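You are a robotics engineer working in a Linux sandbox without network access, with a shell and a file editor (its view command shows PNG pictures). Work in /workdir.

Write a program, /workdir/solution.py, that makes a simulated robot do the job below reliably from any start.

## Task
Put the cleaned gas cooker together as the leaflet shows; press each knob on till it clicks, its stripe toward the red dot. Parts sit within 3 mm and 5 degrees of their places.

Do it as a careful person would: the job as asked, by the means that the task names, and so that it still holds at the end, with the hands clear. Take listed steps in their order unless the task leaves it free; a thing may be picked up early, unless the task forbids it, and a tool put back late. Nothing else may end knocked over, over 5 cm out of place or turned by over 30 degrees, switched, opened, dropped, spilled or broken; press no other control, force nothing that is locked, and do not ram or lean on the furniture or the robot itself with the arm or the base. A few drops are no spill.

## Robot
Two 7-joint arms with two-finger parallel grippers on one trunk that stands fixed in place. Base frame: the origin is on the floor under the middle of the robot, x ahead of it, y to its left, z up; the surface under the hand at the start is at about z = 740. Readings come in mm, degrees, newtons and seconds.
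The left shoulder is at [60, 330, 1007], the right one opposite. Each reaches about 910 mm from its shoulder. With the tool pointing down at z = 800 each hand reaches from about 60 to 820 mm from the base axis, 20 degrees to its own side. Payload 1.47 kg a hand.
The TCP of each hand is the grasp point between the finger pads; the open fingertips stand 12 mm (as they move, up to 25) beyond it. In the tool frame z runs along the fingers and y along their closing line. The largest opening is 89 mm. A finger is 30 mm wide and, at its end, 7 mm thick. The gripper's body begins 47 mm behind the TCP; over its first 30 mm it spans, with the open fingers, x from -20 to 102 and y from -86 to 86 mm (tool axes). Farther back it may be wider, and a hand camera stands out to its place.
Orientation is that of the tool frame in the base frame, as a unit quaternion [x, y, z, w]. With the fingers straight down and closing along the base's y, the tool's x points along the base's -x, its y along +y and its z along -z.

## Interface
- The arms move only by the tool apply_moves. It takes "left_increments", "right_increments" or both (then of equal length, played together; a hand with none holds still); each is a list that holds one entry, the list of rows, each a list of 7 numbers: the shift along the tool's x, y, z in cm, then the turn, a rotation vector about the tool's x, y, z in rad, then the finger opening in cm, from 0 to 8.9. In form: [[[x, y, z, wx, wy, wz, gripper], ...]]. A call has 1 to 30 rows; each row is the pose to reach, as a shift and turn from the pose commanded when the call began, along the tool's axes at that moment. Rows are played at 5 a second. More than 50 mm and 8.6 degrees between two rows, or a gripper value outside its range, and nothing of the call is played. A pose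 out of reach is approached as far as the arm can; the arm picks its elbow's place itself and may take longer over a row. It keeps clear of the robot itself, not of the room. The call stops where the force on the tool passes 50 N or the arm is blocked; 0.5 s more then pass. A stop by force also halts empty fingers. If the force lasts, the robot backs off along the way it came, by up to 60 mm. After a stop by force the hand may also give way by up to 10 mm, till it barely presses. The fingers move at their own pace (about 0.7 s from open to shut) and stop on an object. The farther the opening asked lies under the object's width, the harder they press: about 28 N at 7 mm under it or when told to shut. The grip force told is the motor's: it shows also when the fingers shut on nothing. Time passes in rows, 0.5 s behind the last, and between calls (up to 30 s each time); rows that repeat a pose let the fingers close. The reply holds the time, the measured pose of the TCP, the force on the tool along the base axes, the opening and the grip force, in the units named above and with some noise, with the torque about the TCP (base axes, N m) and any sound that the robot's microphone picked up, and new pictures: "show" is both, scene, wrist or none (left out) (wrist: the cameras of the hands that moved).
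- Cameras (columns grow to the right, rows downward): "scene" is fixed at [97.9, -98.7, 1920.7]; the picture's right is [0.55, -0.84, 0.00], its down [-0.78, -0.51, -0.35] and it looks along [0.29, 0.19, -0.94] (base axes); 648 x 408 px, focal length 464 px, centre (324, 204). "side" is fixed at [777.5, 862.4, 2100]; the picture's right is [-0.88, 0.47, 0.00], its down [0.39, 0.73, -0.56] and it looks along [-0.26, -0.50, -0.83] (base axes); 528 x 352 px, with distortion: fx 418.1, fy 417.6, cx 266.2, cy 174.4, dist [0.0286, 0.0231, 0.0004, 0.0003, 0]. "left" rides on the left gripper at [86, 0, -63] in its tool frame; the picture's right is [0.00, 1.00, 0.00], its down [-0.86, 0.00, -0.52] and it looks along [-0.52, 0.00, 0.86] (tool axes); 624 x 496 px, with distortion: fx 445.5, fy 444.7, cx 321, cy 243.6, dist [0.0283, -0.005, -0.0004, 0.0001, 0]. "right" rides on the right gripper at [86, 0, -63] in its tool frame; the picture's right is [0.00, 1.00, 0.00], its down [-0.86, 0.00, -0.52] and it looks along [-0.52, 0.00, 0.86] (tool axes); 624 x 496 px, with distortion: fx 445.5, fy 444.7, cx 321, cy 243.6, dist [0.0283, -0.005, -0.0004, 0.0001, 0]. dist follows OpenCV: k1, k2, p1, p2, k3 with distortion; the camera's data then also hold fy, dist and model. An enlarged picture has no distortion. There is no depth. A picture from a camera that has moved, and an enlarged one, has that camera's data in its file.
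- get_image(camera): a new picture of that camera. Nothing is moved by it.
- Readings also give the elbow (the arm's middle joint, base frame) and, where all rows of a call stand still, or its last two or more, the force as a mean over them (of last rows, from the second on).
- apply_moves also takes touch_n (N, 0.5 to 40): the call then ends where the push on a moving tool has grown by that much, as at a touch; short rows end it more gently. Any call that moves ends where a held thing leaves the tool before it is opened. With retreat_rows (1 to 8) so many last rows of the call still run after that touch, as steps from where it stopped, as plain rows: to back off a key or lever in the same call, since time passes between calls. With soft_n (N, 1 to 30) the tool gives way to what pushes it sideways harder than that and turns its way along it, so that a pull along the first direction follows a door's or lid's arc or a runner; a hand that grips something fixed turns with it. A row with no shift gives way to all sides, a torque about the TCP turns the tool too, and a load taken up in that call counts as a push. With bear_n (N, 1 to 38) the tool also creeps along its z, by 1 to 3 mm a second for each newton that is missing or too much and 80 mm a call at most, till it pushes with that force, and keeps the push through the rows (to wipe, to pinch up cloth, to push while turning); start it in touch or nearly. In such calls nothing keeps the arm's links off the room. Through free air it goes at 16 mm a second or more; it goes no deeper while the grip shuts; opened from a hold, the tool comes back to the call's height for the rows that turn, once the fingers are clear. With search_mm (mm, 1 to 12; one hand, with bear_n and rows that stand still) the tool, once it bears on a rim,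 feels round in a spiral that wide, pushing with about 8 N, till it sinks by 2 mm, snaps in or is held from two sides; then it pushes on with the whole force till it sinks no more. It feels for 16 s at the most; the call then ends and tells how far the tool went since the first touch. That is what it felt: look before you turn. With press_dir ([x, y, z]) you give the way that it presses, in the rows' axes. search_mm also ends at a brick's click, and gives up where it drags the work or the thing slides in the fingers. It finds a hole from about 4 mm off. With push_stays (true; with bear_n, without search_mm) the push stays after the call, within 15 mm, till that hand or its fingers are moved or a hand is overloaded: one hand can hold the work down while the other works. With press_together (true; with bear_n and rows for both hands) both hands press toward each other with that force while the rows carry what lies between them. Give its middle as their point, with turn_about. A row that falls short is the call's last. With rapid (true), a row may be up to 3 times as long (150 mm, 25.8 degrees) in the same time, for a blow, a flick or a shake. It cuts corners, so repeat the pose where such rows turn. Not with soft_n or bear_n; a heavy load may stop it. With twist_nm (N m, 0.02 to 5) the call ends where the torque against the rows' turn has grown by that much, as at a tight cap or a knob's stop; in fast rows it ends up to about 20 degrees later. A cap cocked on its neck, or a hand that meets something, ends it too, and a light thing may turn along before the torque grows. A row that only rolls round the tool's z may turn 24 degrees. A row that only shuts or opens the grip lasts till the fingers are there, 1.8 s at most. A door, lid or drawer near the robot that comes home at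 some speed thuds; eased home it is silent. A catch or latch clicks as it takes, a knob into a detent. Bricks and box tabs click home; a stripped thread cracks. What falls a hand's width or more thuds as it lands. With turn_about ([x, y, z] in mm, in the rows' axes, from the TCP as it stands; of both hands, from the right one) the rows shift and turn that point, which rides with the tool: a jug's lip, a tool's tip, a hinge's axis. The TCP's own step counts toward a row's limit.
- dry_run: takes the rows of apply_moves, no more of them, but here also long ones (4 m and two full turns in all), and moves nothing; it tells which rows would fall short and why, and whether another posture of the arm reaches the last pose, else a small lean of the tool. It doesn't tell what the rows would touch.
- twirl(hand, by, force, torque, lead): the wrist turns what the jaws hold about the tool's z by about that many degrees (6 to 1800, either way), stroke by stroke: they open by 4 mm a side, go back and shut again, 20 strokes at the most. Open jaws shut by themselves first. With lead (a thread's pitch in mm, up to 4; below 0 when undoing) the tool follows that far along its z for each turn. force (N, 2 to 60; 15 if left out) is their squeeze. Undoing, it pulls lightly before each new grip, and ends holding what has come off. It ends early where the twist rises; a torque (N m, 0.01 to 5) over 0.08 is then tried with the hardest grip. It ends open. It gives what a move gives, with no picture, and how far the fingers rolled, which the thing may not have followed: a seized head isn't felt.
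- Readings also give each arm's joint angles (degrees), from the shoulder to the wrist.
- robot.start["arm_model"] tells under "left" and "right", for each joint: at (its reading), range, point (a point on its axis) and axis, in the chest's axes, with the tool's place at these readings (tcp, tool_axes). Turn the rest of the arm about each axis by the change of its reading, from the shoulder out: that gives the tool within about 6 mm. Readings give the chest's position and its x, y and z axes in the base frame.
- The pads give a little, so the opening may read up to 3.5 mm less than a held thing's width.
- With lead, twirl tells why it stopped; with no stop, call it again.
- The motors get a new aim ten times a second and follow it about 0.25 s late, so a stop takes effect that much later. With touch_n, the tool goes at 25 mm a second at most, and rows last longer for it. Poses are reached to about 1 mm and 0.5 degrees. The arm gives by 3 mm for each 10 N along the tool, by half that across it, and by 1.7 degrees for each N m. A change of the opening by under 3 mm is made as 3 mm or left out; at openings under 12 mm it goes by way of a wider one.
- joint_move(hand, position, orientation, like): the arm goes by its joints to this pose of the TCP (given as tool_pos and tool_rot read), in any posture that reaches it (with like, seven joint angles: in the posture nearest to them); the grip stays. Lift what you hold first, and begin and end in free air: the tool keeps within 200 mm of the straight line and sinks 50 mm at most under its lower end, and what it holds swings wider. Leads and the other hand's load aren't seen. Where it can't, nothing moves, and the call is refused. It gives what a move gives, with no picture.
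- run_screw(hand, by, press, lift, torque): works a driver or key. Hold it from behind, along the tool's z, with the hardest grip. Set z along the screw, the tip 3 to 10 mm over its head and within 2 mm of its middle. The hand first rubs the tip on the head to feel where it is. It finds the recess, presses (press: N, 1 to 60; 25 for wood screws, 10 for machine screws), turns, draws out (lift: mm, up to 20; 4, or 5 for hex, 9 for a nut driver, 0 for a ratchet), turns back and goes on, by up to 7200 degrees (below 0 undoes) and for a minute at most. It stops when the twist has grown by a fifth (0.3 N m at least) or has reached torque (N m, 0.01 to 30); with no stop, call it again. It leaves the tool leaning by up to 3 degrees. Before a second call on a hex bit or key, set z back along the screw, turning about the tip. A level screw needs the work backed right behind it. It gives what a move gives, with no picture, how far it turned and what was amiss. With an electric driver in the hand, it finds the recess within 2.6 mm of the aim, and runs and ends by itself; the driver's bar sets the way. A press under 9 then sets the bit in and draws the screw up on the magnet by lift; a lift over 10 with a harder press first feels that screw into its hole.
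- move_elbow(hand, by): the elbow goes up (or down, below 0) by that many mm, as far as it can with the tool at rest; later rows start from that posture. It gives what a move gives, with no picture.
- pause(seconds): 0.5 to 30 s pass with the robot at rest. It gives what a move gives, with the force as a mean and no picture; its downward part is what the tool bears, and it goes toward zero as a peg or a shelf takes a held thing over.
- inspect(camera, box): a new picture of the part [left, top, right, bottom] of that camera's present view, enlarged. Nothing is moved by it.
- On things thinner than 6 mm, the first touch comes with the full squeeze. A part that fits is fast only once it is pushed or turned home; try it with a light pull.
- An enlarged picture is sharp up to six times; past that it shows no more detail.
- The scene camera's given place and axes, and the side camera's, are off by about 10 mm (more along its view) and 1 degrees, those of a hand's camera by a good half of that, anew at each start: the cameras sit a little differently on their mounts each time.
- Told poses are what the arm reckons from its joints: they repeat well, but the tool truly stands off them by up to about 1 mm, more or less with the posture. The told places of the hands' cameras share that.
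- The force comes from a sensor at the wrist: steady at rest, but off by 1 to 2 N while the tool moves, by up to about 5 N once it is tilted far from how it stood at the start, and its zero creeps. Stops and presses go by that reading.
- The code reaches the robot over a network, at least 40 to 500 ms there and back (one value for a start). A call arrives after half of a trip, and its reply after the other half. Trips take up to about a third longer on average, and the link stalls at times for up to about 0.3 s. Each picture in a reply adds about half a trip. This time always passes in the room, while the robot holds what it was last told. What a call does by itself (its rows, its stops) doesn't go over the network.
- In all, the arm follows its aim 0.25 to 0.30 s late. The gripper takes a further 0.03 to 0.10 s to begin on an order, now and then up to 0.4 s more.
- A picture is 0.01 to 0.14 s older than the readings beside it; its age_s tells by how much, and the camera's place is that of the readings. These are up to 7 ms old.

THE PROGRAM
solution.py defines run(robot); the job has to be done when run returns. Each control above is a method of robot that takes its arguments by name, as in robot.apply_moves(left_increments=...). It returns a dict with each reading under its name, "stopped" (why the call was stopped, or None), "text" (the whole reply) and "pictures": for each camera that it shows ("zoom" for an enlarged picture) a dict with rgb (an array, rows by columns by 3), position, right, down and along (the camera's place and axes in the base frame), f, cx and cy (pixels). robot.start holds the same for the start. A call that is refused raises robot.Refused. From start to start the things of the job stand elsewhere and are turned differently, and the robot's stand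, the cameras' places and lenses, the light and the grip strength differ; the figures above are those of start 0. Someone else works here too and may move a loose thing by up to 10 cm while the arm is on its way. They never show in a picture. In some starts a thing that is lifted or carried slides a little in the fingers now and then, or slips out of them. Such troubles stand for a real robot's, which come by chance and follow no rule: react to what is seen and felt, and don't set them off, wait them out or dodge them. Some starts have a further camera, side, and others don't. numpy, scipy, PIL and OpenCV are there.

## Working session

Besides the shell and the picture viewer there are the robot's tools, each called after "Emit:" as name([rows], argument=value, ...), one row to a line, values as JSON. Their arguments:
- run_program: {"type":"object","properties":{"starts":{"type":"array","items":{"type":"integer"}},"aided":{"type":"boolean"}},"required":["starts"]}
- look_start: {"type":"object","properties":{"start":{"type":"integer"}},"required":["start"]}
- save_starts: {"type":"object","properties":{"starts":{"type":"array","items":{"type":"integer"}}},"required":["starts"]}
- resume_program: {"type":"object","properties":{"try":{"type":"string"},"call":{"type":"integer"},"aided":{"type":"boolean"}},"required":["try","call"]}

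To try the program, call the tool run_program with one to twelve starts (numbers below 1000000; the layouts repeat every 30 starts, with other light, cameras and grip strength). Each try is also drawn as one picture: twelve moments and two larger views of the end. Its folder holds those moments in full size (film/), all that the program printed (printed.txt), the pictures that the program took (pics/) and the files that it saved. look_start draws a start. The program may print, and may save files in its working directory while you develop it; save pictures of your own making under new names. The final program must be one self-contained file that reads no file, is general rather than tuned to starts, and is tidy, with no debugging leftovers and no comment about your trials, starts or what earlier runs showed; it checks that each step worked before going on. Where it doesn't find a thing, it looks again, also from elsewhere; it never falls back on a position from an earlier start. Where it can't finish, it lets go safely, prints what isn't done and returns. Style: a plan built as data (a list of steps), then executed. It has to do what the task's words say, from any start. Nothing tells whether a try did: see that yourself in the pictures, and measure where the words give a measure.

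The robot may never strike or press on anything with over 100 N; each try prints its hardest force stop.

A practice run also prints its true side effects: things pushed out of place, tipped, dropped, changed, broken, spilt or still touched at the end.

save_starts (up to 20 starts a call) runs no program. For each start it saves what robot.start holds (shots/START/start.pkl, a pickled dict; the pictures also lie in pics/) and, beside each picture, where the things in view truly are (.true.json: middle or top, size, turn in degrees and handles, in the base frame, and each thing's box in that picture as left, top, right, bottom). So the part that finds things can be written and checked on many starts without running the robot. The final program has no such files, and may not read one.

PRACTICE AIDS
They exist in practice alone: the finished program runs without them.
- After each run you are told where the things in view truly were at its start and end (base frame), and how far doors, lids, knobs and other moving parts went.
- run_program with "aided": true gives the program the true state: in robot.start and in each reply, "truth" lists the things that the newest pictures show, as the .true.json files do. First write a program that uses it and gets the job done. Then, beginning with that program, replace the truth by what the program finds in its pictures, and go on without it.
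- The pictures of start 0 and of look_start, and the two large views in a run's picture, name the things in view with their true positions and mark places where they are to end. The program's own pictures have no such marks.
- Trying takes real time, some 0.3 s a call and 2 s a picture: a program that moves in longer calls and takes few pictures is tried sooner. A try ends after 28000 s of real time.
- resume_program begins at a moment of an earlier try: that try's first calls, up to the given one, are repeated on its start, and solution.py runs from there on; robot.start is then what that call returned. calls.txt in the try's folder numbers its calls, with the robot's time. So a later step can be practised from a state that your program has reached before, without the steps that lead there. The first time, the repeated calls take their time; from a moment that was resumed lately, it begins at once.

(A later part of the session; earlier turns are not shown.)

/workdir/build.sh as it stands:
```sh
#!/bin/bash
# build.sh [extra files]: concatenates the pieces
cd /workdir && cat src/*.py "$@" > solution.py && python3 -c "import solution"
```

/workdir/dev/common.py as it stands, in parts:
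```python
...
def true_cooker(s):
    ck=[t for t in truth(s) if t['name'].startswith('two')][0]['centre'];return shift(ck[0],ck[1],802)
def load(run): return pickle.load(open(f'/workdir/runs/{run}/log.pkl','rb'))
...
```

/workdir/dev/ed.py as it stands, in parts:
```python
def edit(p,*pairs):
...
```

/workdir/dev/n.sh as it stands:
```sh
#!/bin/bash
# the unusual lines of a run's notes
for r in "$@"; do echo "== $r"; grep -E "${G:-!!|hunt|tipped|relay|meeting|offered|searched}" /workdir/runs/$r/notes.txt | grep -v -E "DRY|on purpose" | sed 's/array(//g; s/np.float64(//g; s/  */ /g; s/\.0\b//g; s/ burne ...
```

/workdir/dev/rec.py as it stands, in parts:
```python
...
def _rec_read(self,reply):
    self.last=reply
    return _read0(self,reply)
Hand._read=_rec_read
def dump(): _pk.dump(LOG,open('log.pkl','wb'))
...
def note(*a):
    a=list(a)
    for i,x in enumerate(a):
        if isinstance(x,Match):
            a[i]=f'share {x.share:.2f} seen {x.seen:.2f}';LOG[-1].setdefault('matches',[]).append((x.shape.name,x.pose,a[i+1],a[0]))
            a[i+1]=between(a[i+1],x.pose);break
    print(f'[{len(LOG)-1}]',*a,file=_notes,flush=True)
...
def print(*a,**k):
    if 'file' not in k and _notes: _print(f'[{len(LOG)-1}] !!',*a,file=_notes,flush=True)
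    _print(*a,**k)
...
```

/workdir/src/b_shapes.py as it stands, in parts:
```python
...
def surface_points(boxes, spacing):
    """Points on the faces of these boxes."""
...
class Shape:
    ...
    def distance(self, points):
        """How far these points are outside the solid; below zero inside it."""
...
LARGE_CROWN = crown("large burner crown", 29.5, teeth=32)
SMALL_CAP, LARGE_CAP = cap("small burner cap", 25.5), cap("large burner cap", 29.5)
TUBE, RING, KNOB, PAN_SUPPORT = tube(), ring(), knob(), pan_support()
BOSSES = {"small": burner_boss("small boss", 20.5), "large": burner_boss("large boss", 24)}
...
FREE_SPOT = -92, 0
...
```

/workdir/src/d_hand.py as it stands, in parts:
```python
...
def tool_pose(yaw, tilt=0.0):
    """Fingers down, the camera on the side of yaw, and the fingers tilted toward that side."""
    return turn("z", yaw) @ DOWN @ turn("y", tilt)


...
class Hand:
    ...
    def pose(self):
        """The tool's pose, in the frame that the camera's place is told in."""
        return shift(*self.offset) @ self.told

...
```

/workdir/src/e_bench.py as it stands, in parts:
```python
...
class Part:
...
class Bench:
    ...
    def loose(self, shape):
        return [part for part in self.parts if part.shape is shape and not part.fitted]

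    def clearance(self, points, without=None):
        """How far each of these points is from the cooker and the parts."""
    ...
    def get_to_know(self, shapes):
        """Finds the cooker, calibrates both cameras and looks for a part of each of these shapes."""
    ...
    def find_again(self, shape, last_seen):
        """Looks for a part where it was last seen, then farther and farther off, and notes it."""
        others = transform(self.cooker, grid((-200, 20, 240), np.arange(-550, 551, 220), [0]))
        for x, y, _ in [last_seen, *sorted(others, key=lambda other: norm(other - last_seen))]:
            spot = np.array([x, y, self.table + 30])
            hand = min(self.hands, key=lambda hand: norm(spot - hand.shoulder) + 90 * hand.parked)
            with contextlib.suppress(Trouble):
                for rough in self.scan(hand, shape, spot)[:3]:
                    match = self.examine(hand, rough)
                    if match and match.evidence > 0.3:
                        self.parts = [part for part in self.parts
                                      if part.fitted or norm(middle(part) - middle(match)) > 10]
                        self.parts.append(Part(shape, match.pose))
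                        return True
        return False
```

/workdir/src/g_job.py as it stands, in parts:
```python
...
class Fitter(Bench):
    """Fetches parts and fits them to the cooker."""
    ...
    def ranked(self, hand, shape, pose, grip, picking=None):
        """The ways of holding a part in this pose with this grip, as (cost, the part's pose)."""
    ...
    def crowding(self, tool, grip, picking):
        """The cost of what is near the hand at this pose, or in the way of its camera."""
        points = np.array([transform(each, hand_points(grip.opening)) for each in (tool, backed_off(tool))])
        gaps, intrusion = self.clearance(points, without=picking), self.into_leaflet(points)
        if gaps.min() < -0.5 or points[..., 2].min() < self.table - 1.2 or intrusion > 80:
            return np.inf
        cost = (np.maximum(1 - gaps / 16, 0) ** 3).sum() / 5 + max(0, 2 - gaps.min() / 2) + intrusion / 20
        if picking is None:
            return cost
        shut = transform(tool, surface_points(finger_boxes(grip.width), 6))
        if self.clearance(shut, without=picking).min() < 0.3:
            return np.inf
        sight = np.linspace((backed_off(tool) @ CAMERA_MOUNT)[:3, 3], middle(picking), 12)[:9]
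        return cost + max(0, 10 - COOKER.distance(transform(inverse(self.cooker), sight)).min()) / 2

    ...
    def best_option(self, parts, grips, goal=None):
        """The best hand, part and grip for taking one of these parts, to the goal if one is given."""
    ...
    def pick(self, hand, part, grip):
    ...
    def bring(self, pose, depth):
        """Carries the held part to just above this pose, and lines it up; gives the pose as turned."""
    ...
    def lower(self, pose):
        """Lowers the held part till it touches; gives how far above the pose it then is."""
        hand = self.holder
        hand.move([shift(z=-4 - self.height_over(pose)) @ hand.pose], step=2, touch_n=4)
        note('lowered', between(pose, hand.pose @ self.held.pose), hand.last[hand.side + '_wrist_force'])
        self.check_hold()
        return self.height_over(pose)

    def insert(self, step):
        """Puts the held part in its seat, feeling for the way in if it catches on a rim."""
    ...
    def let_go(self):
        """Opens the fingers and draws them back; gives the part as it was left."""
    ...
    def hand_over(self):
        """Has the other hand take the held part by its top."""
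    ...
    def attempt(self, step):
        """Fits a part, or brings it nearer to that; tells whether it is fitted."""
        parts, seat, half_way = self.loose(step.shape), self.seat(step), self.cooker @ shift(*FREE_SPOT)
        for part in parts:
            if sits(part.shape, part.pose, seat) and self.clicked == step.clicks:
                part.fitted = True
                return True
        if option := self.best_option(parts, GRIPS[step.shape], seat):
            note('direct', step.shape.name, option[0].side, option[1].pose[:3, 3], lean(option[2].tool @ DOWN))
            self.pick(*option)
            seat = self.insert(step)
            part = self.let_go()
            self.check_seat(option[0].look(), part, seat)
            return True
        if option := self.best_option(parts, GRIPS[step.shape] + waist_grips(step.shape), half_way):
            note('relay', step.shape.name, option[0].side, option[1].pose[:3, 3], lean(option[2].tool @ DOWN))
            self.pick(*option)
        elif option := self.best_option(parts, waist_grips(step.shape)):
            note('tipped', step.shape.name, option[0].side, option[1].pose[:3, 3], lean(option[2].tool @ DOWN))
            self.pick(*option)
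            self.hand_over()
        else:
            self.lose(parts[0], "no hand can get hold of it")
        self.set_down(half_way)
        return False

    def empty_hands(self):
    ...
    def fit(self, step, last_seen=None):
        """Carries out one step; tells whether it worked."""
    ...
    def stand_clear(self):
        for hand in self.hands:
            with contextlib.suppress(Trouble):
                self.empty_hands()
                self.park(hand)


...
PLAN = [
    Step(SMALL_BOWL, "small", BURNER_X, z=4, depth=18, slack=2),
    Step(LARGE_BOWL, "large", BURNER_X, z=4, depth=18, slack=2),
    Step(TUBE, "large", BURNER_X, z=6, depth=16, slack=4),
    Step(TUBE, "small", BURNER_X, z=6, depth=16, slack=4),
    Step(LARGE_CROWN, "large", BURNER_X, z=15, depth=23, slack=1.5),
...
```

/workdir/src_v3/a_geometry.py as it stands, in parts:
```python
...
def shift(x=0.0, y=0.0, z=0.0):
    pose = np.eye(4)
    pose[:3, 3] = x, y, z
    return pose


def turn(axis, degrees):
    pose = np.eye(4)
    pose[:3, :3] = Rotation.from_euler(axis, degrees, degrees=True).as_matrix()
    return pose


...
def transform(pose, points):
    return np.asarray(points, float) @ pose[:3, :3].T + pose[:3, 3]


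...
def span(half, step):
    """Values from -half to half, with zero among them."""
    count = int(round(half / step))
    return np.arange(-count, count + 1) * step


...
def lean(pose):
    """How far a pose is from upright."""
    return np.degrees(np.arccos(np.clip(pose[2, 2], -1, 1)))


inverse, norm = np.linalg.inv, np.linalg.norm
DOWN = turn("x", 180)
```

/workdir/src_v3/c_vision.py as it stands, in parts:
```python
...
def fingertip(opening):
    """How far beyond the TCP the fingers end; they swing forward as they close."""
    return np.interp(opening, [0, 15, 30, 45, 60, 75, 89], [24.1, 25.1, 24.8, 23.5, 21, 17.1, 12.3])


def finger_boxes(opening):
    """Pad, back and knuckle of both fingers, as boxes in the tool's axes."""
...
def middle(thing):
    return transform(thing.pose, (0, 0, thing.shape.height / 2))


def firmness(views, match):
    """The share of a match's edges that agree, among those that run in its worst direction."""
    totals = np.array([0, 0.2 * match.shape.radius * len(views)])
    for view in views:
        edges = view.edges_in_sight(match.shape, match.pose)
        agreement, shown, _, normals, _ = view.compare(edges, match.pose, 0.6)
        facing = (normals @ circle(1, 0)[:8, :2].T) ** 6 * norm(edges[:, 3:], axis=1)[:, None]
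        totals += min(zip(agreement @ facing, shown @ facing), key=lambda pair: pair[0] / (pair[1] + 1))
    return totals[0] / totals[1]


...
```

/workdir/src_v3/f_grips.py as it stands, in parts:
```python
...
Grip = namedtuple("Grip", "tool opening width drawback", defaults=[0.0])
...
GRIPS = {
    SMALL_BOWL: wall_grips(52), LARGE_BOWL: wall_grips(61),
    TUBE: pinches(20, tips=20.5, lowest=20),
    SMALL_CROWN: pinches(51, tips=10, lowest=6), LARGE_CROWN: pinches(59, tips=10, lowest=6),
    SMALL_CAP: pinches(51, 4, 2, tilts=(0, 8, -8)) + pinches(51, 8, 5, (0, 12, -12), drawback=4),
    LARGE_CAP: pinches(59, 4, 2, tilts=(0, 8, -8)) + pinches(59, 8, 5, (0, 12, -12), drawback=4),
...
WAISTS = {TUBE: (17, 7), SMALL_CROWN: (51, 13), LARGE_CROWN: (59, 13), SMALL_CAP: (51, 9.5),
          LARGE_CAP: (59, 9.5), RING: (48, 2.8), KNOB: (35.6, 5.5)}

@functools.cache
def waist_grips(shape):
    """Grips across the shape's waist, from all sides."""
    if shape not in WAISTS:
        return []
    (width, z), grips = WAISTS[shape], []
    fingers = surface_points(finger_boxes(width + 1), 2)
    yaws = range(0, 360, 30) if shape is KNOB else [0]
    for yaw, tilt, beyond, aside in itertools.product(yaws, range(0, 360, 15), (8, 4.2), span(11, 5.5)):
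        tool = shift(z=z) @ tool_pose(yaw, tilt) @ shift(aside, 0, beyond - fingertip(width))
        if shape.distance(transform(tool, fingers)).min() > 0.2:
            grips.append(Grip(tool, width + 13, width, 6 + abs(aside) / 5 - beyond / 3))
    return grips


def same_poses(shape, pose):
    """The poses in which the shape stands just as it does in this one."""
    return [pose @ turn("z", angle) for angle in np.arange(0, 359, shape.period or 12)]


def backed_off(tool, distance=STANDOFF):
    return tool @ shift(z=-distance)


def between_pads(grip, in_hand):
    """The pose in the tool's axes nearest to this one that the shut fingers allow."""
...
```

```bash
cd /workdir && grep -n -E 'searched|stops so|chest axes|lowered| in \[' runs/025_start7/notes.txt | cut -c1-200; cat runs/025_start7/printed.txt | tail -20; sed -n 1,3p runs/025_start7/calls.txt; grep -v -E 'dry_run|apply_moves$' runs/025_start7/calls.txt | head -30
```

```text
7:[24] lowered [ 0.1 -0.4 -0.5 -0.2  0.3 -0.2] [0.2, 0.0, 0.6]
8:[24] in [ 0.1 -0.4 -0.5 -0.2  0.3 -0.2] None
25:[36] lowered [-0.5  0.1  4.8 -0.1  0.2  0.2] [-0.5, -1.1, -0.5]
27:[37] searched [-1.   0.8  1.8 -1.5  0.2 -3.9] uch: [-4.8, -0.4, -0.6]
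29:chest axes: [[1.0, 0.0, 0.0002], [0.0, 1.0, 0.0], [-0.0002, 0.0, 1.0]]
31:[38] in [-1.   0.5  1.8 -1.6  0.2 -4. ] None
40:[43] lowered [ 0.4  0.1 -0.2 -0.  -0.1 -0.2] [-0.3, -0.2, 0.6]
41:[43] in [ 0.4  0.1 -0.2 -0.  -0.1 -0.2] None
58:[55] lowered [ 0.3 -0.4  0.   0.  -0.1  0.1] [0.5, -0.6, 0.7]
59:[55] in [ 0.3 -0.4  0.   0.  -0.1  0.1] None
67:[59] lowered [-0.1  0.2  0.3 -0.1 -0.2 -0. ] [0.1, -0.8, 0.5]
68:[59] in [-0.1  0.2  0.3 -0.1 -0.2 -0. ] None
76:[63] lowered [ 0.3  0.2 -0.4 -0.1 -0.2  0. ] [0.4, -0.9, 0.2]
77:[63] in [ 0.3  0.2 -0.4 -0.1 -0.2  0. ] None
94:[75] lowered [ 0.2  0.   2.1  0.1 -0.3 -0. ] [0.3, -0.6, 0.4]
95:[75] in [ 0.2  0.   2.1  0.1 -0.3 -0. ] None
112:[87] lowered [ 0.1  0.   0.5 -0.1 -0.5 -0.2] [0.7, -1.2, -1.9]
113:[87] in [ 0.1  0.   0.5 -0.1 -0.5 -0.2] None
130:[99] lowered [-0.3  0.4 -0.3 -0.1  0.2 -0.2] [0.4, -1.1, -2.5]
131:[99] in [-0.3  0.4 -0.3 -0.1  0.2 -0.2] None
148:[111] lowered [-0.6  0.2  0.2  0.1  0.2 -0.1] [-0.9, -1.3, -1.8]
149:[111] in [-0.6  0.2  0.2  0.1  0.2 -0.1] None
166:[123] lowered [ 0.2  0.1  0.5  0.  -0.2 -0. ] [0.7, -1.7, 0.2]
167:[123] in [ 0.2  0.1  0.5  0.  -0.2 -0. ] None
184:[135] lowered [ 0.6  0.5  6.4 -0.1  0.1  0.2] [0.6, -1.6, -0.5]
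186:[136] searched [-1.5 -1.  -0.6 -0.  -0.7  3. ] on: [0.3, 0.0, 1007.0]
187:chest axes: [[1.0, 0.0, -0.0002], [0.0, 1.0, 0.0], [0.0002, 0.0, 1.0]]
188:stops so far: 1, the hardest at 50 N
190:[137] in [-1.4 -0.8 -0.4 -0.  -0.8  3.1] None
199:[142] lowered [ 0.4 -0.   0.8  0.1  0.1  0.2] [-0.1, -1.4, 0.5]
200:[142] in [-0.   0.1 -0.5  0.3  0.1  0.2] snap
227:[156] lowered [-0.3  0.4  0.1 -0.1  0.3  0.1] [-0.5, -1.2, 1.3]
233:[159] lowered [ 0.3  0.   0.9 -0.  -0.1 -0.3] [0.1, -1.4, 0.6]
234:[159] in [-0.1 -0.3 -0.6  0.1 -0.1 -0.3] snap
large drip bowl: let go on purpose
mixing tube: let go on purpose
small burner cap: let go on purpose
large burner cap: let go on purpose
pan support: let go on purpose
pan support: let go on purpose
knob ring: let go on purpose
knob ring: let go on purpose
knob: let go on purpose
last checks [True, True, True, True]
cpu 744 pictures 165
1 0.1 s dry_run
2 6.7 s apply_moves
3 8.9 s apply_moves
4 10.7 s joint_move
288 599.1 s joint_move
306 629.5 s joint_move
454 976.9 s joint_move
717 1597.5 s joint_move
730 1620.0 s joint_move
```

```bash
cd /workdir && sed -n 100,172p runs/025_start7/notes.txt | cut -c1-200
```

```text
[78] see large burner cap share 0.75 seen 1.00 [-0.1 -0.1  0.   0.   0.   0. ]
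[78] gripped 58.8 [-0.  -0.3 -0.1 -0.1 -0.3 -0.2]
[78] !! large burner cap: let go on purpose
[78] DROP large burner cap [551.  195.9 872.7]
[79] follow cooker share 0.85 seen 1.00 [-0.3  0.   0.   0.   0.   0. ]
[81] hunt large burner cap [551.  195.9 770.4] scan ['[539. 268. 814.] l16 e0.52'] truth [[538.0, 268.0, 815.0]]
[84] hunt large burner cap [538.6 268.5 814.5] examine ['[539. 268. 815.] l17 e0.66'] truth [[538.0, 268.0, 815.0]]
[84] direct large burner cap left [539.3 266.  808. ] 8.000000000000027
[85] see large burner cap share 0.73 seen 1.00 [ 0.1  0.1  0.   0.  -0.  -0. ]
[86] see large burner cap share 0.67 seen 1.00 [-0.2 -0.  -0.   0.  -0.  -0. ]
[86] gripped 58.8 [ 0.5 -0.3  0.2  0.2 -0.5 -0.3]
[87] held large burner cap share 0.82 seen 0.80 [-0.1 -0.3 -0.7 -0.  -0.7 -0.1]
[87] lowered [ 0.1  0.   0.5 -0.1 -0.5 -0.2] [0.7, -1.2, -1.9]
[87] in [ 0.1  0.   0.5 -0.1 -0.5 -0.2] None
[88] seat0 large burner cap share 0.65 seen 1.00 [ 0.3 -0.1  0.   0.   0.   0. ]
[88] seat1 large burner cap share 0.72 seen 1.00 [-0.1 -0.  -0.7  0.9  1.2  0. ]
[88] direct pan support left [709.4 484.1 740.4] 0.0
[89] see pan support share 0.68 seen 0.62 [0.7 0.5 0.  0.  0.  0.1]
[90] see pan support share 0.68 seen 0.53 [-0.3  0.2  0.   0.   0.  -0. ]
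[90] gripped 8.1 [-1.   0.4  0.   0.1  0.  -0.3]
[90] !! pan support: let go on purpose
[90] DROP pan support [595.8 303.8 896.7]
[91] follow cooker share 0.87 seen 1.00 [-0.1  0.1  0.   0.   0.  -0. ]
[93] hunt pan support [595.8 303.8 770.4] scan ['[610. 343. 802.] l28 e0.56'] truth [[609.0, 343.0, 802.0], [705.0, -269.0, 770.0]]
[96] hunt pan support [609.8 343.2 802.5] examine ['[610. 343. 803.] l28 e0.50'] truth [[609.0, 343.0, 802.0], [705.0, -269.0, 770.0]]
[96] direct pan support left [606.4 329.7 776.4] 0.0
[97] see pan support share 0.67 seen 0.62 [ 0.5  0.5 -0.3 -0.  -0.  -0.1]
[98] see pan support share 0.65 seen 0.54 [-0.   0.1 -0.   0.   0.1  0.1]
[98] gripped 8.1 [ 0.5 -0.2  0.2 -0.2 -0.   0.2]
[99] held pan support share 0.62 seen 0.41 [-0.5 -0.3  0.2  0.  -0.6  0.1]
[99] lowered [-0.3  0.4 -0.3 -0.1  0.2 -0.2] [0.4, -1.1, -2.5]
[99] in [-0.3  0.4 -0.3 -0.1  0.2 -0.2] None
[100] seat0 pan support share 0.69 seen 0.62 [-0.8  0.9  0.   0.   0.   0.1]
[100] seat1 pan support share 0.73 seen 0.62 [-0.3  0.8 -1.2 -0.2 -0.3 -0.1]
[100] direct pan support right [ 705.9 -269.1  740.4] 0.0
[101] see pan support share 0.69 seen 0.61 [ 0.2 -0.3  0.   0.   0.   0.2]
[102] see pan support share 0.66 seen 0.53 [-0.6 -0.   0.   0.   0.  -0.2]
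[102] gripped 8.1 [-0.   0.7  0.4  0.5 -0.1  0.1]
[102] !! pan support: let go on purpose
[102] DROP pan support [ 618.1 -231.6  833.4]
[103] follow cooker share 0.87 seen 1.00 [ 0.1  0.   0.   0.   0.  -0. ]
[105] hunt pan support [ 618.1 -231.6  770.4] scan ['[ 621. -257.  770.] l0 e0.54'] truth [[574.0, 200.0, 832.0], [619.0, -257.0, 770.0]]
[108] hunt pan support [ 620.6 -256.6  770.4] examine ['[ 621. -257.  770.] l0 e0.54'] truth [[574.0, 200.0, 832.0], [619.0, -257.0, 770.0]]
[108] direct pan support right [ 620.7 -256.9  740.4] 0.0
[109] see pan support share 0.66 seen 0.62 [ 0.2 -0.3  0.  -0.  -0.   0.3]
[110] see pan support share 0.64 seen 0.55 [-0.   0.3  0.   0.   0.  -0.1]
[110] gripped 8.1 [ 1.1 -0.4 -0.1 -0.3 -0.3 -0. ]
[111] held pan support share 0.64 seen 0.43 [-0.5 -0.2  0.6 -0.1 -0.3  0. ]
[111] lowered [-0.6  0.2  0.2  0.1  0.2 -0.1] [-0.9, -1.3, -1.8]
[111] in [-0.6  0.2  0.2  0.1  0.2 -0.1] None
[112] seat0 pan support share 0.64 seen 0.62 [-0.7 -0.2  0.   0.   0.   0.2]
[112] seat1 pan support share 0.70 seen 0.63 [ 0.  -0.3 -1.2 -0.2 -0.2 -0. ]
[112] direct knob ring left [363.4  -6.8 740.4] 0.0
[113] see knob ring share 0.75 seen 1.00 [ 0.  -1.6  0.   0.   0.   0. ]
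[114] see knob ring share 0.79 seen 1.00 [-0.1  0.1  0.   0.   0.   0. ]
[114] gripped 47.6 [ 0.6  0.3 -0.2 -0.1 -0.4  0.4]
[114] !! knob ring: let go on purpose
[114] DROP knob ring [461.4   0.8 843.4]
[115] follow cooker share 0.85 seen 1.00 [ 0.1 -0.   0.   0.   0.   0. ]
[117] hunt knob ring [461.4   0.8 770.4] scan ['[350.  -2. 743.] l177 e0.59', '[362. 105. 764.] l129 e-0.11'] truth [[381.0, 211.0, 744.0], [349.0, -2.0, 744.0]]
[120] hunt knob ring [350.   -2.  743.4] examine ['[350.  -2. 744.] l180 e0.65'] truth [[381.0, 211.0, 744.0], [349.0, -2.0, 744.0]]
[120] direct knob ring left [382.9 211.8 740.4] 0.0
[121] see knob ring share 0.79 seen 1.00 [ 1.1  0.2  0.   0.   0.  -0. ]
[122] see knob ring share 0.86 seen 1.00 [-0.1  0.   0.   0.   0.  -0. ]
[122] gripped 47.6 [-0.4 -0.5  0.  -0.3  0.2  0.3]
[123] held knob ring share 0.75 seen 0.82 [-0.4 -0.3 -0.4 -0.1  0.3 -0.1]
[123] lowered [ 0.2  0.1  0.5  0.  -0.2 -0. ] [0.7, -1.7, 0.2]
[123] in [ 0.2  0.1  0.5  0.  -0.2 -0. ] None
[124] seat0 knob ring share 0.56 seen 1.00 [0.1 0.1 0.  0.  0.  0. ]
[124] seat1 knob ring share 0.57 seen 1.00 [-0.1  0.1 -0.3  0.2 -0.2 -0. ]
[124] tipped knob ring left [350.1  -2.3 748.3] 180.0
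[125] see knob ring share 0.78 seen 1.00 [-0.1 -0.3  0.  -0.  -0.   0. ]
[126] see knob ring share 0.81 seen 1.00 [ 0.3 -0.1 -0.  -0.  -0.   0. ]
```

```bash
cd /workdir && python3 - <<'E'
import pickle
L=pickle.load(open('runs/025_start7/log.pkl','rb'))
for i in range(122,129): print(i,L[i]['t'],L[i]['by'])
E
ls runs/025_start7/pics | sed -n '248,260p'; wc -l runs/025_start7/calls.txt; awk '$2>1560 && $2<1760' runs/025_start7/calls.txt | head -5
```

```text
122 1209.6 ['look', 'see', 'pick', 'attempt']
123 1218.3 ['check_slide', 'bring', 'insert', 'attempt']
124 1230.0 ['attempt', 'fit', '_fit2', 'run']
125 1259.5 ['look', 'see', 'pick', 'attempt']
126 1266.8 ['look', 'see', 'pick', 'attempt']
127 1281.8 ['look', 'look_at', 'follow_cooker', 'fit']
128 1288.3 ['look', 'look_at', 'scan', 'limited']
597_left.png
600_left.json
600_left.png
604_left.json
604_left.png
610_left.json
610_left.png
614_left.json
614_left.png
622_left.json
622_left.png
627_left.json
627_left.png
765 runs/025_start7/calls.txt
704 1564.1 s apply_moves
705 1564.9 s apply_moves
706 1565.3 s dry_run
707 1571.2 s apply_moves
708 1573.2 s apply_moves
```

```bash
cd /workdir && awk '$2>1258 && $2<1283' runs/025_start7/calls.txt; cp solution.py /tmp/keep.py; cat > solution.py <<'E'
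def run(robot):
    print(robot.start["text"][:200], "...", robot.start["text"][-120:])
    print(robot.start["left_tool_pos"], robot.start["left_wrist_force"])
E
```

```text
571 1258.7 s apply_moves
572 1259.5 s apply_moves
573 1260.7 s apply_moves
574 1261.7 s apply_moves
575 1262.7 s apply_moves
576 1263.7 s apply_moves
577 1266.0 s apply_moves
578 1266.8 s apply_moves
579 1268.1 s apply_moves
580 1269.3 s apply_moves
581 1269.6 s dry_run
582 1269.7 s dry_run
583 1269.8 s dry_run
584 1273.7 s apply_moves
585 1274.7 s apply_moves
586 1276.3 s apply_moves
587 1277.3 s apply_moves
588 1277.4 s dry_run
589 1281.0 s apply_moves
590 1281.8 s apply_moves
591 1282.7 s dry_run
```

Emit:
resume_program(try="025_start7", call=579)

```text
start 7: the program ran to its end; ended at 1268 s after 0 calls; force stops 1, the hardest at 50 N; side effects: cooker large bezel is still touched; picture: runs/026_start7/film.png
truly, at the start (base frame, mm): small drip bowl middle [410.0, 400.0, 747.0], turned -90.0 degrees; brass mixing tube middle [352.0, 278.0, 756.0], turned -2.0 degrees; small burner crown middle [533.0, -158.0, 753.0], turned 66.0 degrees; small burner cap middle [478.0, -403.0, 748.0], turned 139.0 degrees; pan support middle [708.0, 484.0, 770.0], turned 71.0 degrees; chrome knob ring middle [381.0, 211.0, 744.0], turned -122.0 degrees; large drip bowl middle [386.0, -216.0, 747.0], turned 96.0 degrees; brass mixing tube middle [381.0, -100.0, 756.0], turned 111.0 degrees; large burner crown middle [373.0, 515.0, 753.0], turned 153.0 degrees; large burner cap middle [528.0, 392.0, 748.0], turned 43.0 degrees; pan support middle [705.0, -269.0, 770.0], turned -138.0 degrees; chrome knob ring middle [362.0, -8.0, 744.0], turned -72.0 degrees; gas knob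 middle [360.0, 111.0, 753.0], turned -160.0 degrees; gas knob middle [320.0, 397.0, 753.0], turned 169.0 degrees; two-ring gas cooker middle [555.0, 100.0, 782.0], turned -90.0 degrees
truly, at the end (base frame, mm): small drip bowl middle [572.0, 200.0, 813.0], turned -125.0 degrees; brass mixing tube middle [573.0, 200.0, 824.0], turned 4.0 degrees; small burner crown middle [574.0, 200.0, 830.0], turned 103.0 degrees; small burner cap middle [574.0, 200.0, 844.0], turned -76.0 degrees; pan support middle [574.0, 200.0, 832.0], turned 90.0 degrees; chrome knob ring middle [461.0, 1.0, 806.0], turned 23.0 degrees; large drip bowl middle [573.0, 0.0, 813.0], turned 9.0 degrees; brass mixing tube middle [573.0, 1.0, 824.0], turned 111.0 degrees; large burner crown middle [573.0, 0.0, 830.0], turned 89.0 degrees; large burner cap middle [574.0, 0.0, 844.0], turned -123.0 degrees; pan support middle [573.0, 1.0, 832.0], turned -180.0 degrees; chrome knob ring middle [349.0, -2.0, 744.0], turned -134.0 degrees; gas knob middle [360.0, 111.0, 753.0], turned -160.0 degrees; gas knob middle [320.0, 397.0, 753.0], turned 169.0 degrees; two-ring gas cooker middle [555.0, 100.0, 782.0], turned -90.0 degrees
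time_s: 1268.1
left_tool_pos: [349.2, -2.6, 763.6]
left_tool_rot: [0.911, -0.412, 0.0, 0.0]
left_wrist_force: [0.6, -1.1, 0.4]
left_mean force: [-0.07, -0.85, 4.68]
left_wrist_torque: [0.23, 0.11, 0.0 ...  on the tool passed its limit at 50 N (the readings are from after the stop); the commanded pose is now the measured one
[349.2, -2.6, 763.6] [0.6, -1.1, 0.4]
```

```bash
cd /workdir && for d in runs/02[0-4]_*; do echo "$(basename $d): $(grep -v -E '^cpu|purpose' $d/printed.txt | cut -c1-70 | tr '\n' '|' | cut -c1-260)"; done; cat dev/mock.py | head -60
```

```text
020_start18: small drip bowl: it is not where it was seen|
020_start30: mixing tube: it is not where it was seen|mixing tube: stopped in row 5 (left hand): the held thing left the too|knob ring: stopped in row 8 (right hand): the held thing left the tool|
020_start31: small burner crown: it is not where it was seen|pan support: stopped in row 6 (left hand): the held thing left the too|
020_start32: large burner crown: stopped in row 8 (left hand): the held thing left |
020_start33: 
020_start34: 
020_start35: 
020_start36: 
021_start37: 
021_start38: knob: the fingers met something on their way down|
021_start40: 
021_start41: 
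021_start44: 
021_start46: 
021_start47: 
021_start48: 
021_start49: mixing tube: it is not where it was seen|mixing tube: the fingers met something on their way down|mixing tube: the fingers met something on their way down|mixing tube: the fingers met something on their way down|mixing tube: it may not sit right|mixing tube: i
022_start3: [[  0.    1.   -0.  470.2]| [  0.3  -0.   -0.9  60.1]| [ -0.9   0.   -0.3 930.4]| [  0.    0.    0.    1. ]]|
023_start3: the left hand found no way to its goal|[[  1.   -0.    0.  470.6]| [  0.   -0.3  -0.9  59.8]| [  0.    0.9  -0.3 929.4]| [  0.    0.    0.    1. ]]|
024_start49: large drip bowl: it is not where it was seen|
024_start60: mixing tube: stopped in row 4 (right hand): the held thing left the to|
024_start61: small burner crown: it is not where it was seen|
024_start62: 
024_start63: large burner cap: it may not sit right|
024_start64: mixing tube: stopped in row 4 (left hand): the held thing left the too|small burner cap: stopped in row 11 (right hand): the held thing left |knob ring: stopped in row 13 (left hand): the held thing left the tool|
024_start65: large burner cap: it is not where it was seen|knob ring: it is not where it was seen|knob ring: it is not where it was seen|
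024_start66: pan support: it is not where it was seen|knob ring: it is not where it was seen|
# planner test without vision or physics
from common import *
import builtins,types
def note(*a):
    if VERBOSE and a[0] in ('direct','relay','tipped'): print('  ',*a)
import common;common.note=note
VERBOSE=len(sys.argv)>2
class Fake:
    class Refused(Exception): pass
    def __init__(s,n): s.start=pickle.load(open(f'/workdir/shots/{n}/start.pkl','rb'))
def play(self,poses,**k):
    self.told=poses[-1];self.last={self.side+'_wrist_force':0,'text':''};return {'stopped':None,'heard':1}
Hand.play=play;Hand.can_follow=lambda s,p:True;Hand.unwind=lambda s:None
def so(self,o):
    self.ordered_opening=o;self.opening=o
Hand.set_opening=so
Hand.look=lambda s:None
Fitter.see=lambda s,h,p,within:0
Fitter.check_slide=lambda s:False
Fitter.check_hold=lambda s:None
_th=Fitter.take_hold
def th(s,h,part,grip):
    h.set_opening=lambda o:setattr(h,'opening',grip.width)
    r=_th(s,h,part,grip);del h.set_opening;return r
Fitter.take_hold=th
def lower(s,pose): s.holder.told=pose@inverse(s.held.pose);return 0
Fitter.lower=lower
def cs(s,h,part,seat): part.pose,part.fitted=seat,True
Fitter.check_seat=cs
_route=Bench.route;N=[0]
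def route(self,hand,goal,load=None):
    r=_route(self,hand,goal,load)
    if r is None: N[0]+=1
    if r is None and VERBOSE: print('     no route',np.round(hand.posture(hand.pose)),np.round(hand.posture(goal)),hand.pose[:3,3],goal[:3,3])
    return r
Bench.route=route
for n in eval(sys.argv[1]):
    t0=time.time();N[0]=0
    f=Fitter(Fake(n));f.cooker=true_cooker(n);f.burner_y={'small':100,'large':-100}
    f.parts=[Part(NAME[t['name']],shift(*t['centre'][:2],740)@turn('z',t['yaw']+90)) for t in truth(n) if t['name'] in NAME]
    f.parts+=[Part(BOSSES[k],f.cooker@shift(18,y,4),fitted=True) for k,y in f.burner_y.items()]
    f.park(f.hands[0]);f.park(f.hands[1]);relay=0
    try:
        for st in PLAN:
            f.clicked=False
            for k in range(4):
                if f.attempt(st): break
                relay+=1
            else: raise Trouble('relay loop')
        f.park(f.hands[0]);f.park(f.hands[1])
        print(n,'ok relays',relay,'failed routes',N[0],round(time.time()-t0))
    except Trouble as e: print(n,'FAIL',st.shape.name,st.burner,e)
```

```bash
cd /workdir && cp -r src src_v4 && cat dev/ed.py dev/common.py && python3 - <<'E'
import sys; sys.path.insert(0,'dev')
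from ed import edit
edit('src/c_vision.py',
('''def firmness(views, match):''','''def foot(thing):
    """The point under the thing's middle that is level with its lowest point."""
    return np.r_[middle(thing)[:2], transform(thing.pose, thing.shape.skin)[:, 2].min()]


def firmness(views, match):'''))
edit('src/e_bench.py',
('''                        self.parts.append(Part(shape, match.pose))
''','''                        sunk = max(0, self.table - foot(match)[2])
                        self.parts.append(Part(shape, shift(z=sunk) @ match.pose))
'''))
edit('src/f_grips.py',
('''def same_poses(shape, pose):''','''def end_grips(shape):
    """Grips from end to end, for a part that lies on its side along a wall."""
    width, across = shape.height, shift(z=shape.height / 2) @ turn("x", 90)
    return [Grip(across @ turn("z", yaw) @ shift(aside, 0, 4.5 - fingertip(width)), width + 13, width)
            for yaw, aside in itertools.product((0, 180), span(10, 5)) if shape in WAISTS]


def same_poses(shape, pose):'''))
edit('src/g_job.py',
('''        if self.clearance(shut, without=picking).min() < 0.3:''','''        if self.clearance(shut, without=picking).min() < 0.3 or shut[:, 2].min() < self.table:'''),
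('''            self.hand_over()
        else:''','''            self.hand_over()
        elif option := self.best_option(parts, end_grips(step.shape)):
            note('ends', step.shape.name, option[0].side, option[1].pose[:3, 3], lean(option[2].tool @ DOWN))
            self.pick(*option)
            half_way = shift(*half_way[:3, 3] - foot(option[1])) @ self.taken_from
        else:'''))
E
./build.sh dev/rec.py
cat > dev/t15.py <<'E'
# how often a part that lies by the cooker's wall can be gripped
from common import *
class Fake:
    class Refused(Exception): pass
    def __init__(s,n): s.start=pickle.load(open(f'/workdir/shots/{n}/start.pkl','rb'))
rng=np.random.default_rng(1)
import collections
for shape,tilts in ((TUBE,(107.3,75)),(RING,(0,180,80)),(SMALL_CAP,(0,180,20)),(LARGE_CROWN,(0,180,90)),(KNOB,(0,130,90))):
  for tilt in tilts:
    C=collections.Counter();bad=[]
    for k in range(int(sys.argv[1]) if shape is TUBE else 10):
        n=int(rng.integers(0,20))
        f=Fitter(Fake(n));f.cooker=true_cooker(n);f.burner_y={'small':100,'large':-100}
        f.parts=[Part(BOSSES[k],f.cooker@shift(18,y,4),fitted=True) for k,y in f.burner_y.items()]
        yaw=rng.uniform(0,360)
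        att=turn('z',yaw)@turn('y',tilt)@turn('z',rng.uniform(0,360))
        sk=transform(att,shape.skin);gap=rng.uniform(0,2)
        if rng.random()<.5: pos=(-125-sk[:,0].max()-gap,rng.uniform(-190,190))
        else:
            s=rng.choice([-1,1]);pos=(rng.uniform(-120,100),s*(200+(-s*sk[:,1]).max()+gap))
        p=Part(shape,f.cooker@shift(*pos,-62-sk[:,2].min()+.05)@att);f.parts.append(p)
        hw=f.cooker@shift(*FREE_SPOT)
        if f.best_option([p],GRIPS[shape]+waist_grips(shape),hw): C['relay']+=1
        elif f.best_option([p],waist_grips(shape)): C['tipped']+=1
        elif f.best_option([p],end_grips(shape)): C['ends']+=1
        else: C['none']+=1;bad.append((n,round(yaw),np.round(pos).tolist()))
    print(shape.name,tilt,dict(C),bad[:6],flush=True)
E
cd dev && time python3 t15.py 30
```

```text
def edit(p,*pairs):
    p='/workdir/'+p;s=open(p).read()
    for a,b in pairs:
        if isinstance(a,tuple):
            i=s.index(a[0]);a=s[i:s.index(a[1],i+1)]
        assert s.count(a)==1,(p,a,s.count(a))
        s=s.replace(a,b)
    open(p,'w').write(s)
import sys,pickle,json,glob,time,os
sys.path.insert(0,'/workdir')
for _f in sorted(glob.glob('/workdir/src/*.py')): exec(compile(open(_f).read(),_f,'exec'))
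from mont import mont
np.set_printoptions(precision=2,suppress=True,linewidth=200)
NAME={'small drip bowl':SMALL_BOWL,'large drip bowl':LARGE_BOWL,'brass mixing tube':TUBE,'small burner crown':SMALL_CROWN,'large burner crown':LARGE_CROWN,'small burner cap':SMALL_CAP,'large burner cap':LARGE_CAP,'pan support':PAN_SUPPORT,'chrome knob ring':RING,'gas knob':KNOB}
def truth(s):
    T={}
    for f in glob.glob(f'/workdir/shots/{s%30}/pics/*.true.json'):
        for t in json.load(open(f))['things']: T[(t['name'],tuple(t['centre']))]=t
    return list(T.values())
def true_cooker(s):
    ck=[t for t in truth(s) if t['name'].startswith('two')][0]['centre'];return shift(ck[0],ck[1],802)
def load(run): return pickle.load(open(f'/workdir/runs/{run}/log.pkl','rb'))
def view(l,cal=None): return View(l['pic'],l['cal'] if cal is None else cal,l.get('bias',np.zeros(3)),l['w'])
def draw(v,ms,k=1,edges=False):
    a=cv2.resize(np.ascontiguousarray(v.rgb[...,::-1]),None,fx=k,fy=k,interpolation=cv2.INTER_CUBIC)
    m=cv2.resize(v.sight,None,fx=k,fy=k,interpolation=cv2.INTER_NEAREST)==0
    a[m]=a[m]//2+np.uint8([0,0,60])
    if edges:
        p=np.unique(v.nearest_edge[...,:2].reshape(-1,2),axis=0);p=np.clip(((p+.5)*k).astype(int),0,v.size*k-1);a[p[:,1],p[:,0]]=(255,255,0)
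    for m in ms:
        e=v.edges_in_sight(m.shape,m.pose);ag=v.compare(e,m.pose,0.6)[0];p=(v.project(transform(m.pose,e[:,:3]))+.5)*k
        for q,g in zip(p,ag): cv2.circle(a,(int(q[0]),int(q[1])),1,(0,255,0) if g>0.5 else (0,0,255),-1)
        cv2.putText(a,f'{m.shape.name[:1]}{m.shape.name.split()[-1]} {m.share:.2f} {m.evidence:.0f}',(int(p[:,0].min()),int(p[:,1].min())-2),0,0.5,(0,255,255),1)
    return a
SURVEYS=['011_start1']+[f'012_start{s}' for s in range(2,10)]
mixing tube 107.3 {'tipped': 12, 'none': 10, 'ends': 8} [(16, 119, [-133.0, -139.0]), (17, 289, [69.0, -204.0]), (8, 101, [92.0, 204.0]), (13, 76, [-84.0, 203.0]), (2, 114, [-133.0, -188.0]), (7, 94, [40.0, 203.0])]
mixing tube 75 {'tipped': 11, 'relay': 10, 'ends': 4, 'none': 5} [(15, 220, [-85.0, -207.0]), (15, 241, [-133.0, -165.0]), (3, 207, [-35.0, 224.0]), (1, 25, [57.0, -223.0]), (3, 102, [-137.0, 116.0])]
knob ring 0 {'relay': 10} []
knob ring 180 {'tipped': 10} []
knob ring 80 {'tipped': 4, 'ends': 6} []
small burner cap 0 {'relay': 10} []
small burner cap 180 {'tipped': 10} []
small burner cap 20 {'relay': 10} []
large burner crown 0 {'relay': 10} []
large burner crown 180 {'tipped': 10} []
Still running in the background as job /tmp/bash_jobs.1000/1a1ea6842c0a (pid 6806).
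```

```bash
cd /workdir && cat /tmp/bash_jobs.1000/1a1ea6842c0a/stdout | tail -8; kill -- -$(cat /tmp/bash_jobs.1000/1a1ea6842c0a/pid) 2>/dev/null; python3 - <<'E'
import sys; sys.path.insert(0,'dev')
from ed import edit
edit('src/f_grips.py',
(('''@functools.cache
def waist_grips(shape):''','def same_poses'),'''@functools.cache
def grips_across(shape, width, z):
    """Grips from all sides across the shape, where it has this width."""
    grips, fingers = [], surface_points(finger_boxes(width + 1), 2)
    yaws = range(0, 360, 30) if shape is KNOB else [0]
    for yaw, tilt, beyond, aside in itertools.product(yaws, range(0, 360, 15), (8, 4.2), span(11, 5.5)):
        tool = shift(z=z) @ tool_pose(yaw, tilt) @ shift(aside, 0, beyond - fingertip(width))
        if shape.distance(transform(tool, fingers)).min() > 0.2:
            grips.append(Grip(tool, width + 13, width, 6 + abs(aside) / 5 - beyond / 3))
    return grips


def waist_grips(shape):
    return grips_across(shape, *WAISTS[shape]) if shape in WAISTS else []


def wall_side_grips(shape):
    """Grips from end to end or on a tube's head, which serve to take a lying part away from a wall."""
    width, across = shape.height, shift(z=shape.height / 2) @ turn("x", 90)
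    ends = [Grip(across @ turn("z", yaw) @ shift(aside, 0, 4.5 - fingertip(width)), width + 10, width)
            for yaw, aside in itertools.product((0, 180), span(12, 6)) if shape in WAISTS]
    return ends + (grips_across(TUBE, 20, 26) if shape is TUBE else [])


'''))
edit('src/g_job.py',('end_grips(step.shape)','wall_side_grips(step.shape)'))
E
cat > dev/t15.py <<'E'
# how often a tube that lies by the cooker's wall can be gripped
from common import *
class Fake:
    class Refused(Exception): pass
    def __init__(s,n): s.start=pickle.load(open(f'/workdir/shots/{n}/start.pkl','rb'))
rng=np.random.default_rng(1)
shape=TUBE
for tilt in [float(sys.argv[1])]:
    for yaw in range(0,181,15):
      out=[]
      for k in range(3):
        n=int(rng.integers(0,20))
        f=Fitter(Fake(n));f.cooker=true_cooker(n);f.burner_y={'small':100,'large':-100}
        f.parts=[Part(BOSSES[k],f.cooker@shift(18,y,4),fitted=True) for k,y in f.burner_y.items()]
        s=rng.choice([-1,1]);face=0 if k<2 else -90*s
        att=turn('z',face+yaw*rng.choice([-1,1]))@turn('y',tilt)@turn('z',rng.uniform(0,360))
        sk=transform(att,shape.skin);gap=0.2
        if k<2: pos=(-125-sk[:,0].max()-gap,rng.uniform(-190,190))
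        else: pos=(rng.uniform(-120,100),s*(200+(-s*sk[:,1]).max()+gap))
        p=Part(shape,f.cooker@shift(*pos,-62-sk[:,2].min()+.05)@att);f.parts.append(p)
        if f.best_option([p],waist_grips(shape)): out.append('waist')
        elif o:=f.best_option([p],wall_side_grips(shape)): out.append('side%d'%o[2].width)
        else: out.append('NONE')
      print(tilt,yaw,out,flush=True)
E
cd dev && (timeout 500 python3 t15.py 105 > /tmp/a.txt & timeout 500 python3 t15.py 73 > /tmp/b.txt; wait); paste /tmp/a.txt /tmp/b.txt
```

```text
knob ring 180 {'tipped': 10} []
knob ring 80 {'tipped': 4, 'ends': 6} []
small burner cap 0 {'relay': 10} []
small burner cap 180 {'tipped': 10} []
small burner cap 20 {'relay': 10} []
large burner crown 0 {'relay': 10} []
large burner crown 180 {'tipped': 10} []
large burner crown 90 {'ends': 1, 'tipped': 5, 'relay': 4} []
105.0 0 ['waist', 'waist', 'waist']	73.0 0 ['waist', 'waist', 'waist']
105.0 15 ['waist', 'waist', 'waist']	73.0 15 ['waist', 'waist', 'waist']
105.0 30 ['waist', 'waist', 'waist']	73.0 30 ['waist', 'waist', 'waist']
105.0 45 ['waist', 'waist', 'waist']	73.0 45 ['waist', 'waist', 'waist']
105.0 60 ['waist', 'waist', 'waist']	73.0 60 ['side32', 'waist', 'side32']
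105.0 75 ['NONE', 'NONE', 'NONE']	73.0 75 ['side32', 'side32', 'side32']
105.0 90 ['side32', 'side32', 'side32']	73.0 90 ['side32', 'side32', 'side32']
105.0 105 ['side32', 'side32', 'side32']	73.0 105 ['NONE', 'NONE', 'NONE']
105.0 120 ['NONE', 'NONE', 'NONE']	73.0 120 ['NONE', 'NONE', 'NONE']
105.0 135 ['side20', 'side20', 'side20']	73.0 135 ['side20', 'side20', 'side20']
105.0 150 ['side20', 'side20', 'side20']	73.0 150 ['side20', 'side20', 'side20']
105.0 165 ['side20', 'side20', 'side20']	73.0 165 ['side20', 'side20', 'side20']
105.0 180 ['side20', 'side20', 'side20']	73.0 180 ['side20', 'side20', 'side20']
```

```bash
cd /workdir && python3 - <<'E'
import sys; sys.path.insert(0,'dev')
from ed import edit
edit('src/f_grips.py',
(('''    width, across = shape.height''','''def same_poses'''),'''    grips = list(grips_across(TUBE, 20, 26)) if shape is TUBE else []
    width, across = shape.height, shift(z=shape.height / 2) @ turn("x", 90)
    for yaw, beyond, aside in itertools.product((0, 180), (5, 0.5), span(14, 7)) if shape in WAISTS else ():
        tool = across @ turn("z", yaw) @ shift(aside, 0, beyond - fingertip(width))
        grips.append(Grip(tool, width + 10, width, 6 + abs(aside) / 5 - beyond / 2))
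    return grips


'''))
E
cd dev && sed -i 's/for yaw in range(0,181,15)/for yaw in range(60,136,8)/; s/for k in range(3)/for k in (0,2)/' t15.py && (timeout 500 python3 t15.py 105 > /tmp/a.txt & timeout 500 python3 t15.py 73 > /tmp/b.txt; wait); paste /tmp/a.txt /tmp/b.txt
```

```text
105.0 60 ['waist', 'waist']	73.0 60 ['side32', 'side32']
105.0 68 ['side32', 'NONE']	73.0 68 ['side32', 'side32']
105.0 76 ['side32', 'side32']	73.0 76 ['side32', 'side32']
105.0 84 ['side32', 'side32']	73.0 84 ['side32', 'side32']
105.0 92 ['side32', 'side32']	73.0 92 ['side32', 'side32']
105.0 100 ['side32', 'side32']	73.0 100 ['side32', 'side32']
105.0 108 ['side32', 'side32']	73.0 108 ['NONE', 'side32']
105.0 116 ['side32', 'side32']	73.0 116 ['NONE', 'side32']
105.0 124 ['side20', 'side32']	73.0 124 ['NONE', 'NONE']
105.0 132 ['side20', 'side20']	73.0 132 ['side20', 'side20']
```

```bash
cd /workdir && cat > dev/wall.py <<'E'

# ---- practice only: topples a part by the wall, and has it taken with the wall-side grips
_rng = np.random.default_rng(int(__import__('time').time()))
FORCE = [False]
_best = Fitter.best_option
def _best2(self, parts, grips, goal=None):
    import sys
    side = wall_side_grips(parts[0].shape)
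    is_side = len(grips) == len(side) and all(np.allclose(a.tool, b.tool) for a, b in zip(grips, side))
    if FORCE[0] and not is_side and 45 < lean(parts[0].pose) < 135: return None
    if is_side: FORCE[0] = False
    return _best(self, parts[:1] if is_side else parts, grips, goal)
Fitter.best_option = _best2
def topple(f, shape):
    hand, part, grip = f.best_option(f.loose(shape), GRIPS[shape][:1])
    f.pick(hand, part, grip)
    for k in range(60):
        if _rng.random() < .5: pos = (-125 - _rng.uniform(18, 30), _rng.uniform(-150, 150))
        else: pos = (_rng.uniform(-100, 50), hand.outward * (200 + _rng.uniform(18, 30)))
        pose = f.cooker @ shift(*pos, -62 + 12) @ turn('z', _rng.uniform(0, 360)) @ turn('y', 42)
        if all(norm(middle(p) - pose[:3, 3]) > p.shape.radius + 45 for p in f.parts) and f.ranked(hand, shape, pose, grip): break
    pose = f.bring(pose, 0)
    f.lower(pose)
    part = f.let_go(); f.parts.remove(part)
    return middle(part)
def run(robot):
    fitter = Fitter(robot)
    fitter.get_to_know([step.shape for step in PLAN])
    try:
        for step in PLAN[:4]:
            seen = None
            if step.shape is TUBE:
                others = []
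                seen = topple(fitter, TUBE); FORCE[0] = True
                others = fitter.loose(TUBE)
                for p in others: p.fitted = True
            print('step', step.shape.name, fitter.fit(step, seen))
            if step.shape is TUBE:
                for p in others: p.fitted = False
        fitter.stand_clear()
    finally: dump()
E
python3 - <<'E'
import sys; sys.path.insert(0,'dev')
from ed import edit
edit('dev/rec.py',('''    self.last=reply
''','''    self.last=reply
    if _notes and 'passed its limit' in reply.get('text',''): note('!! FORCE STOP',self.side,reply['time_s'],reply[self.side+'_tool_pos'])
'''))
edit('dev/n.sh',('tipped|','tipped|ends|'))
E
./build.sh dev/rec.py dev/wall.py
```

```text
(no output)
```

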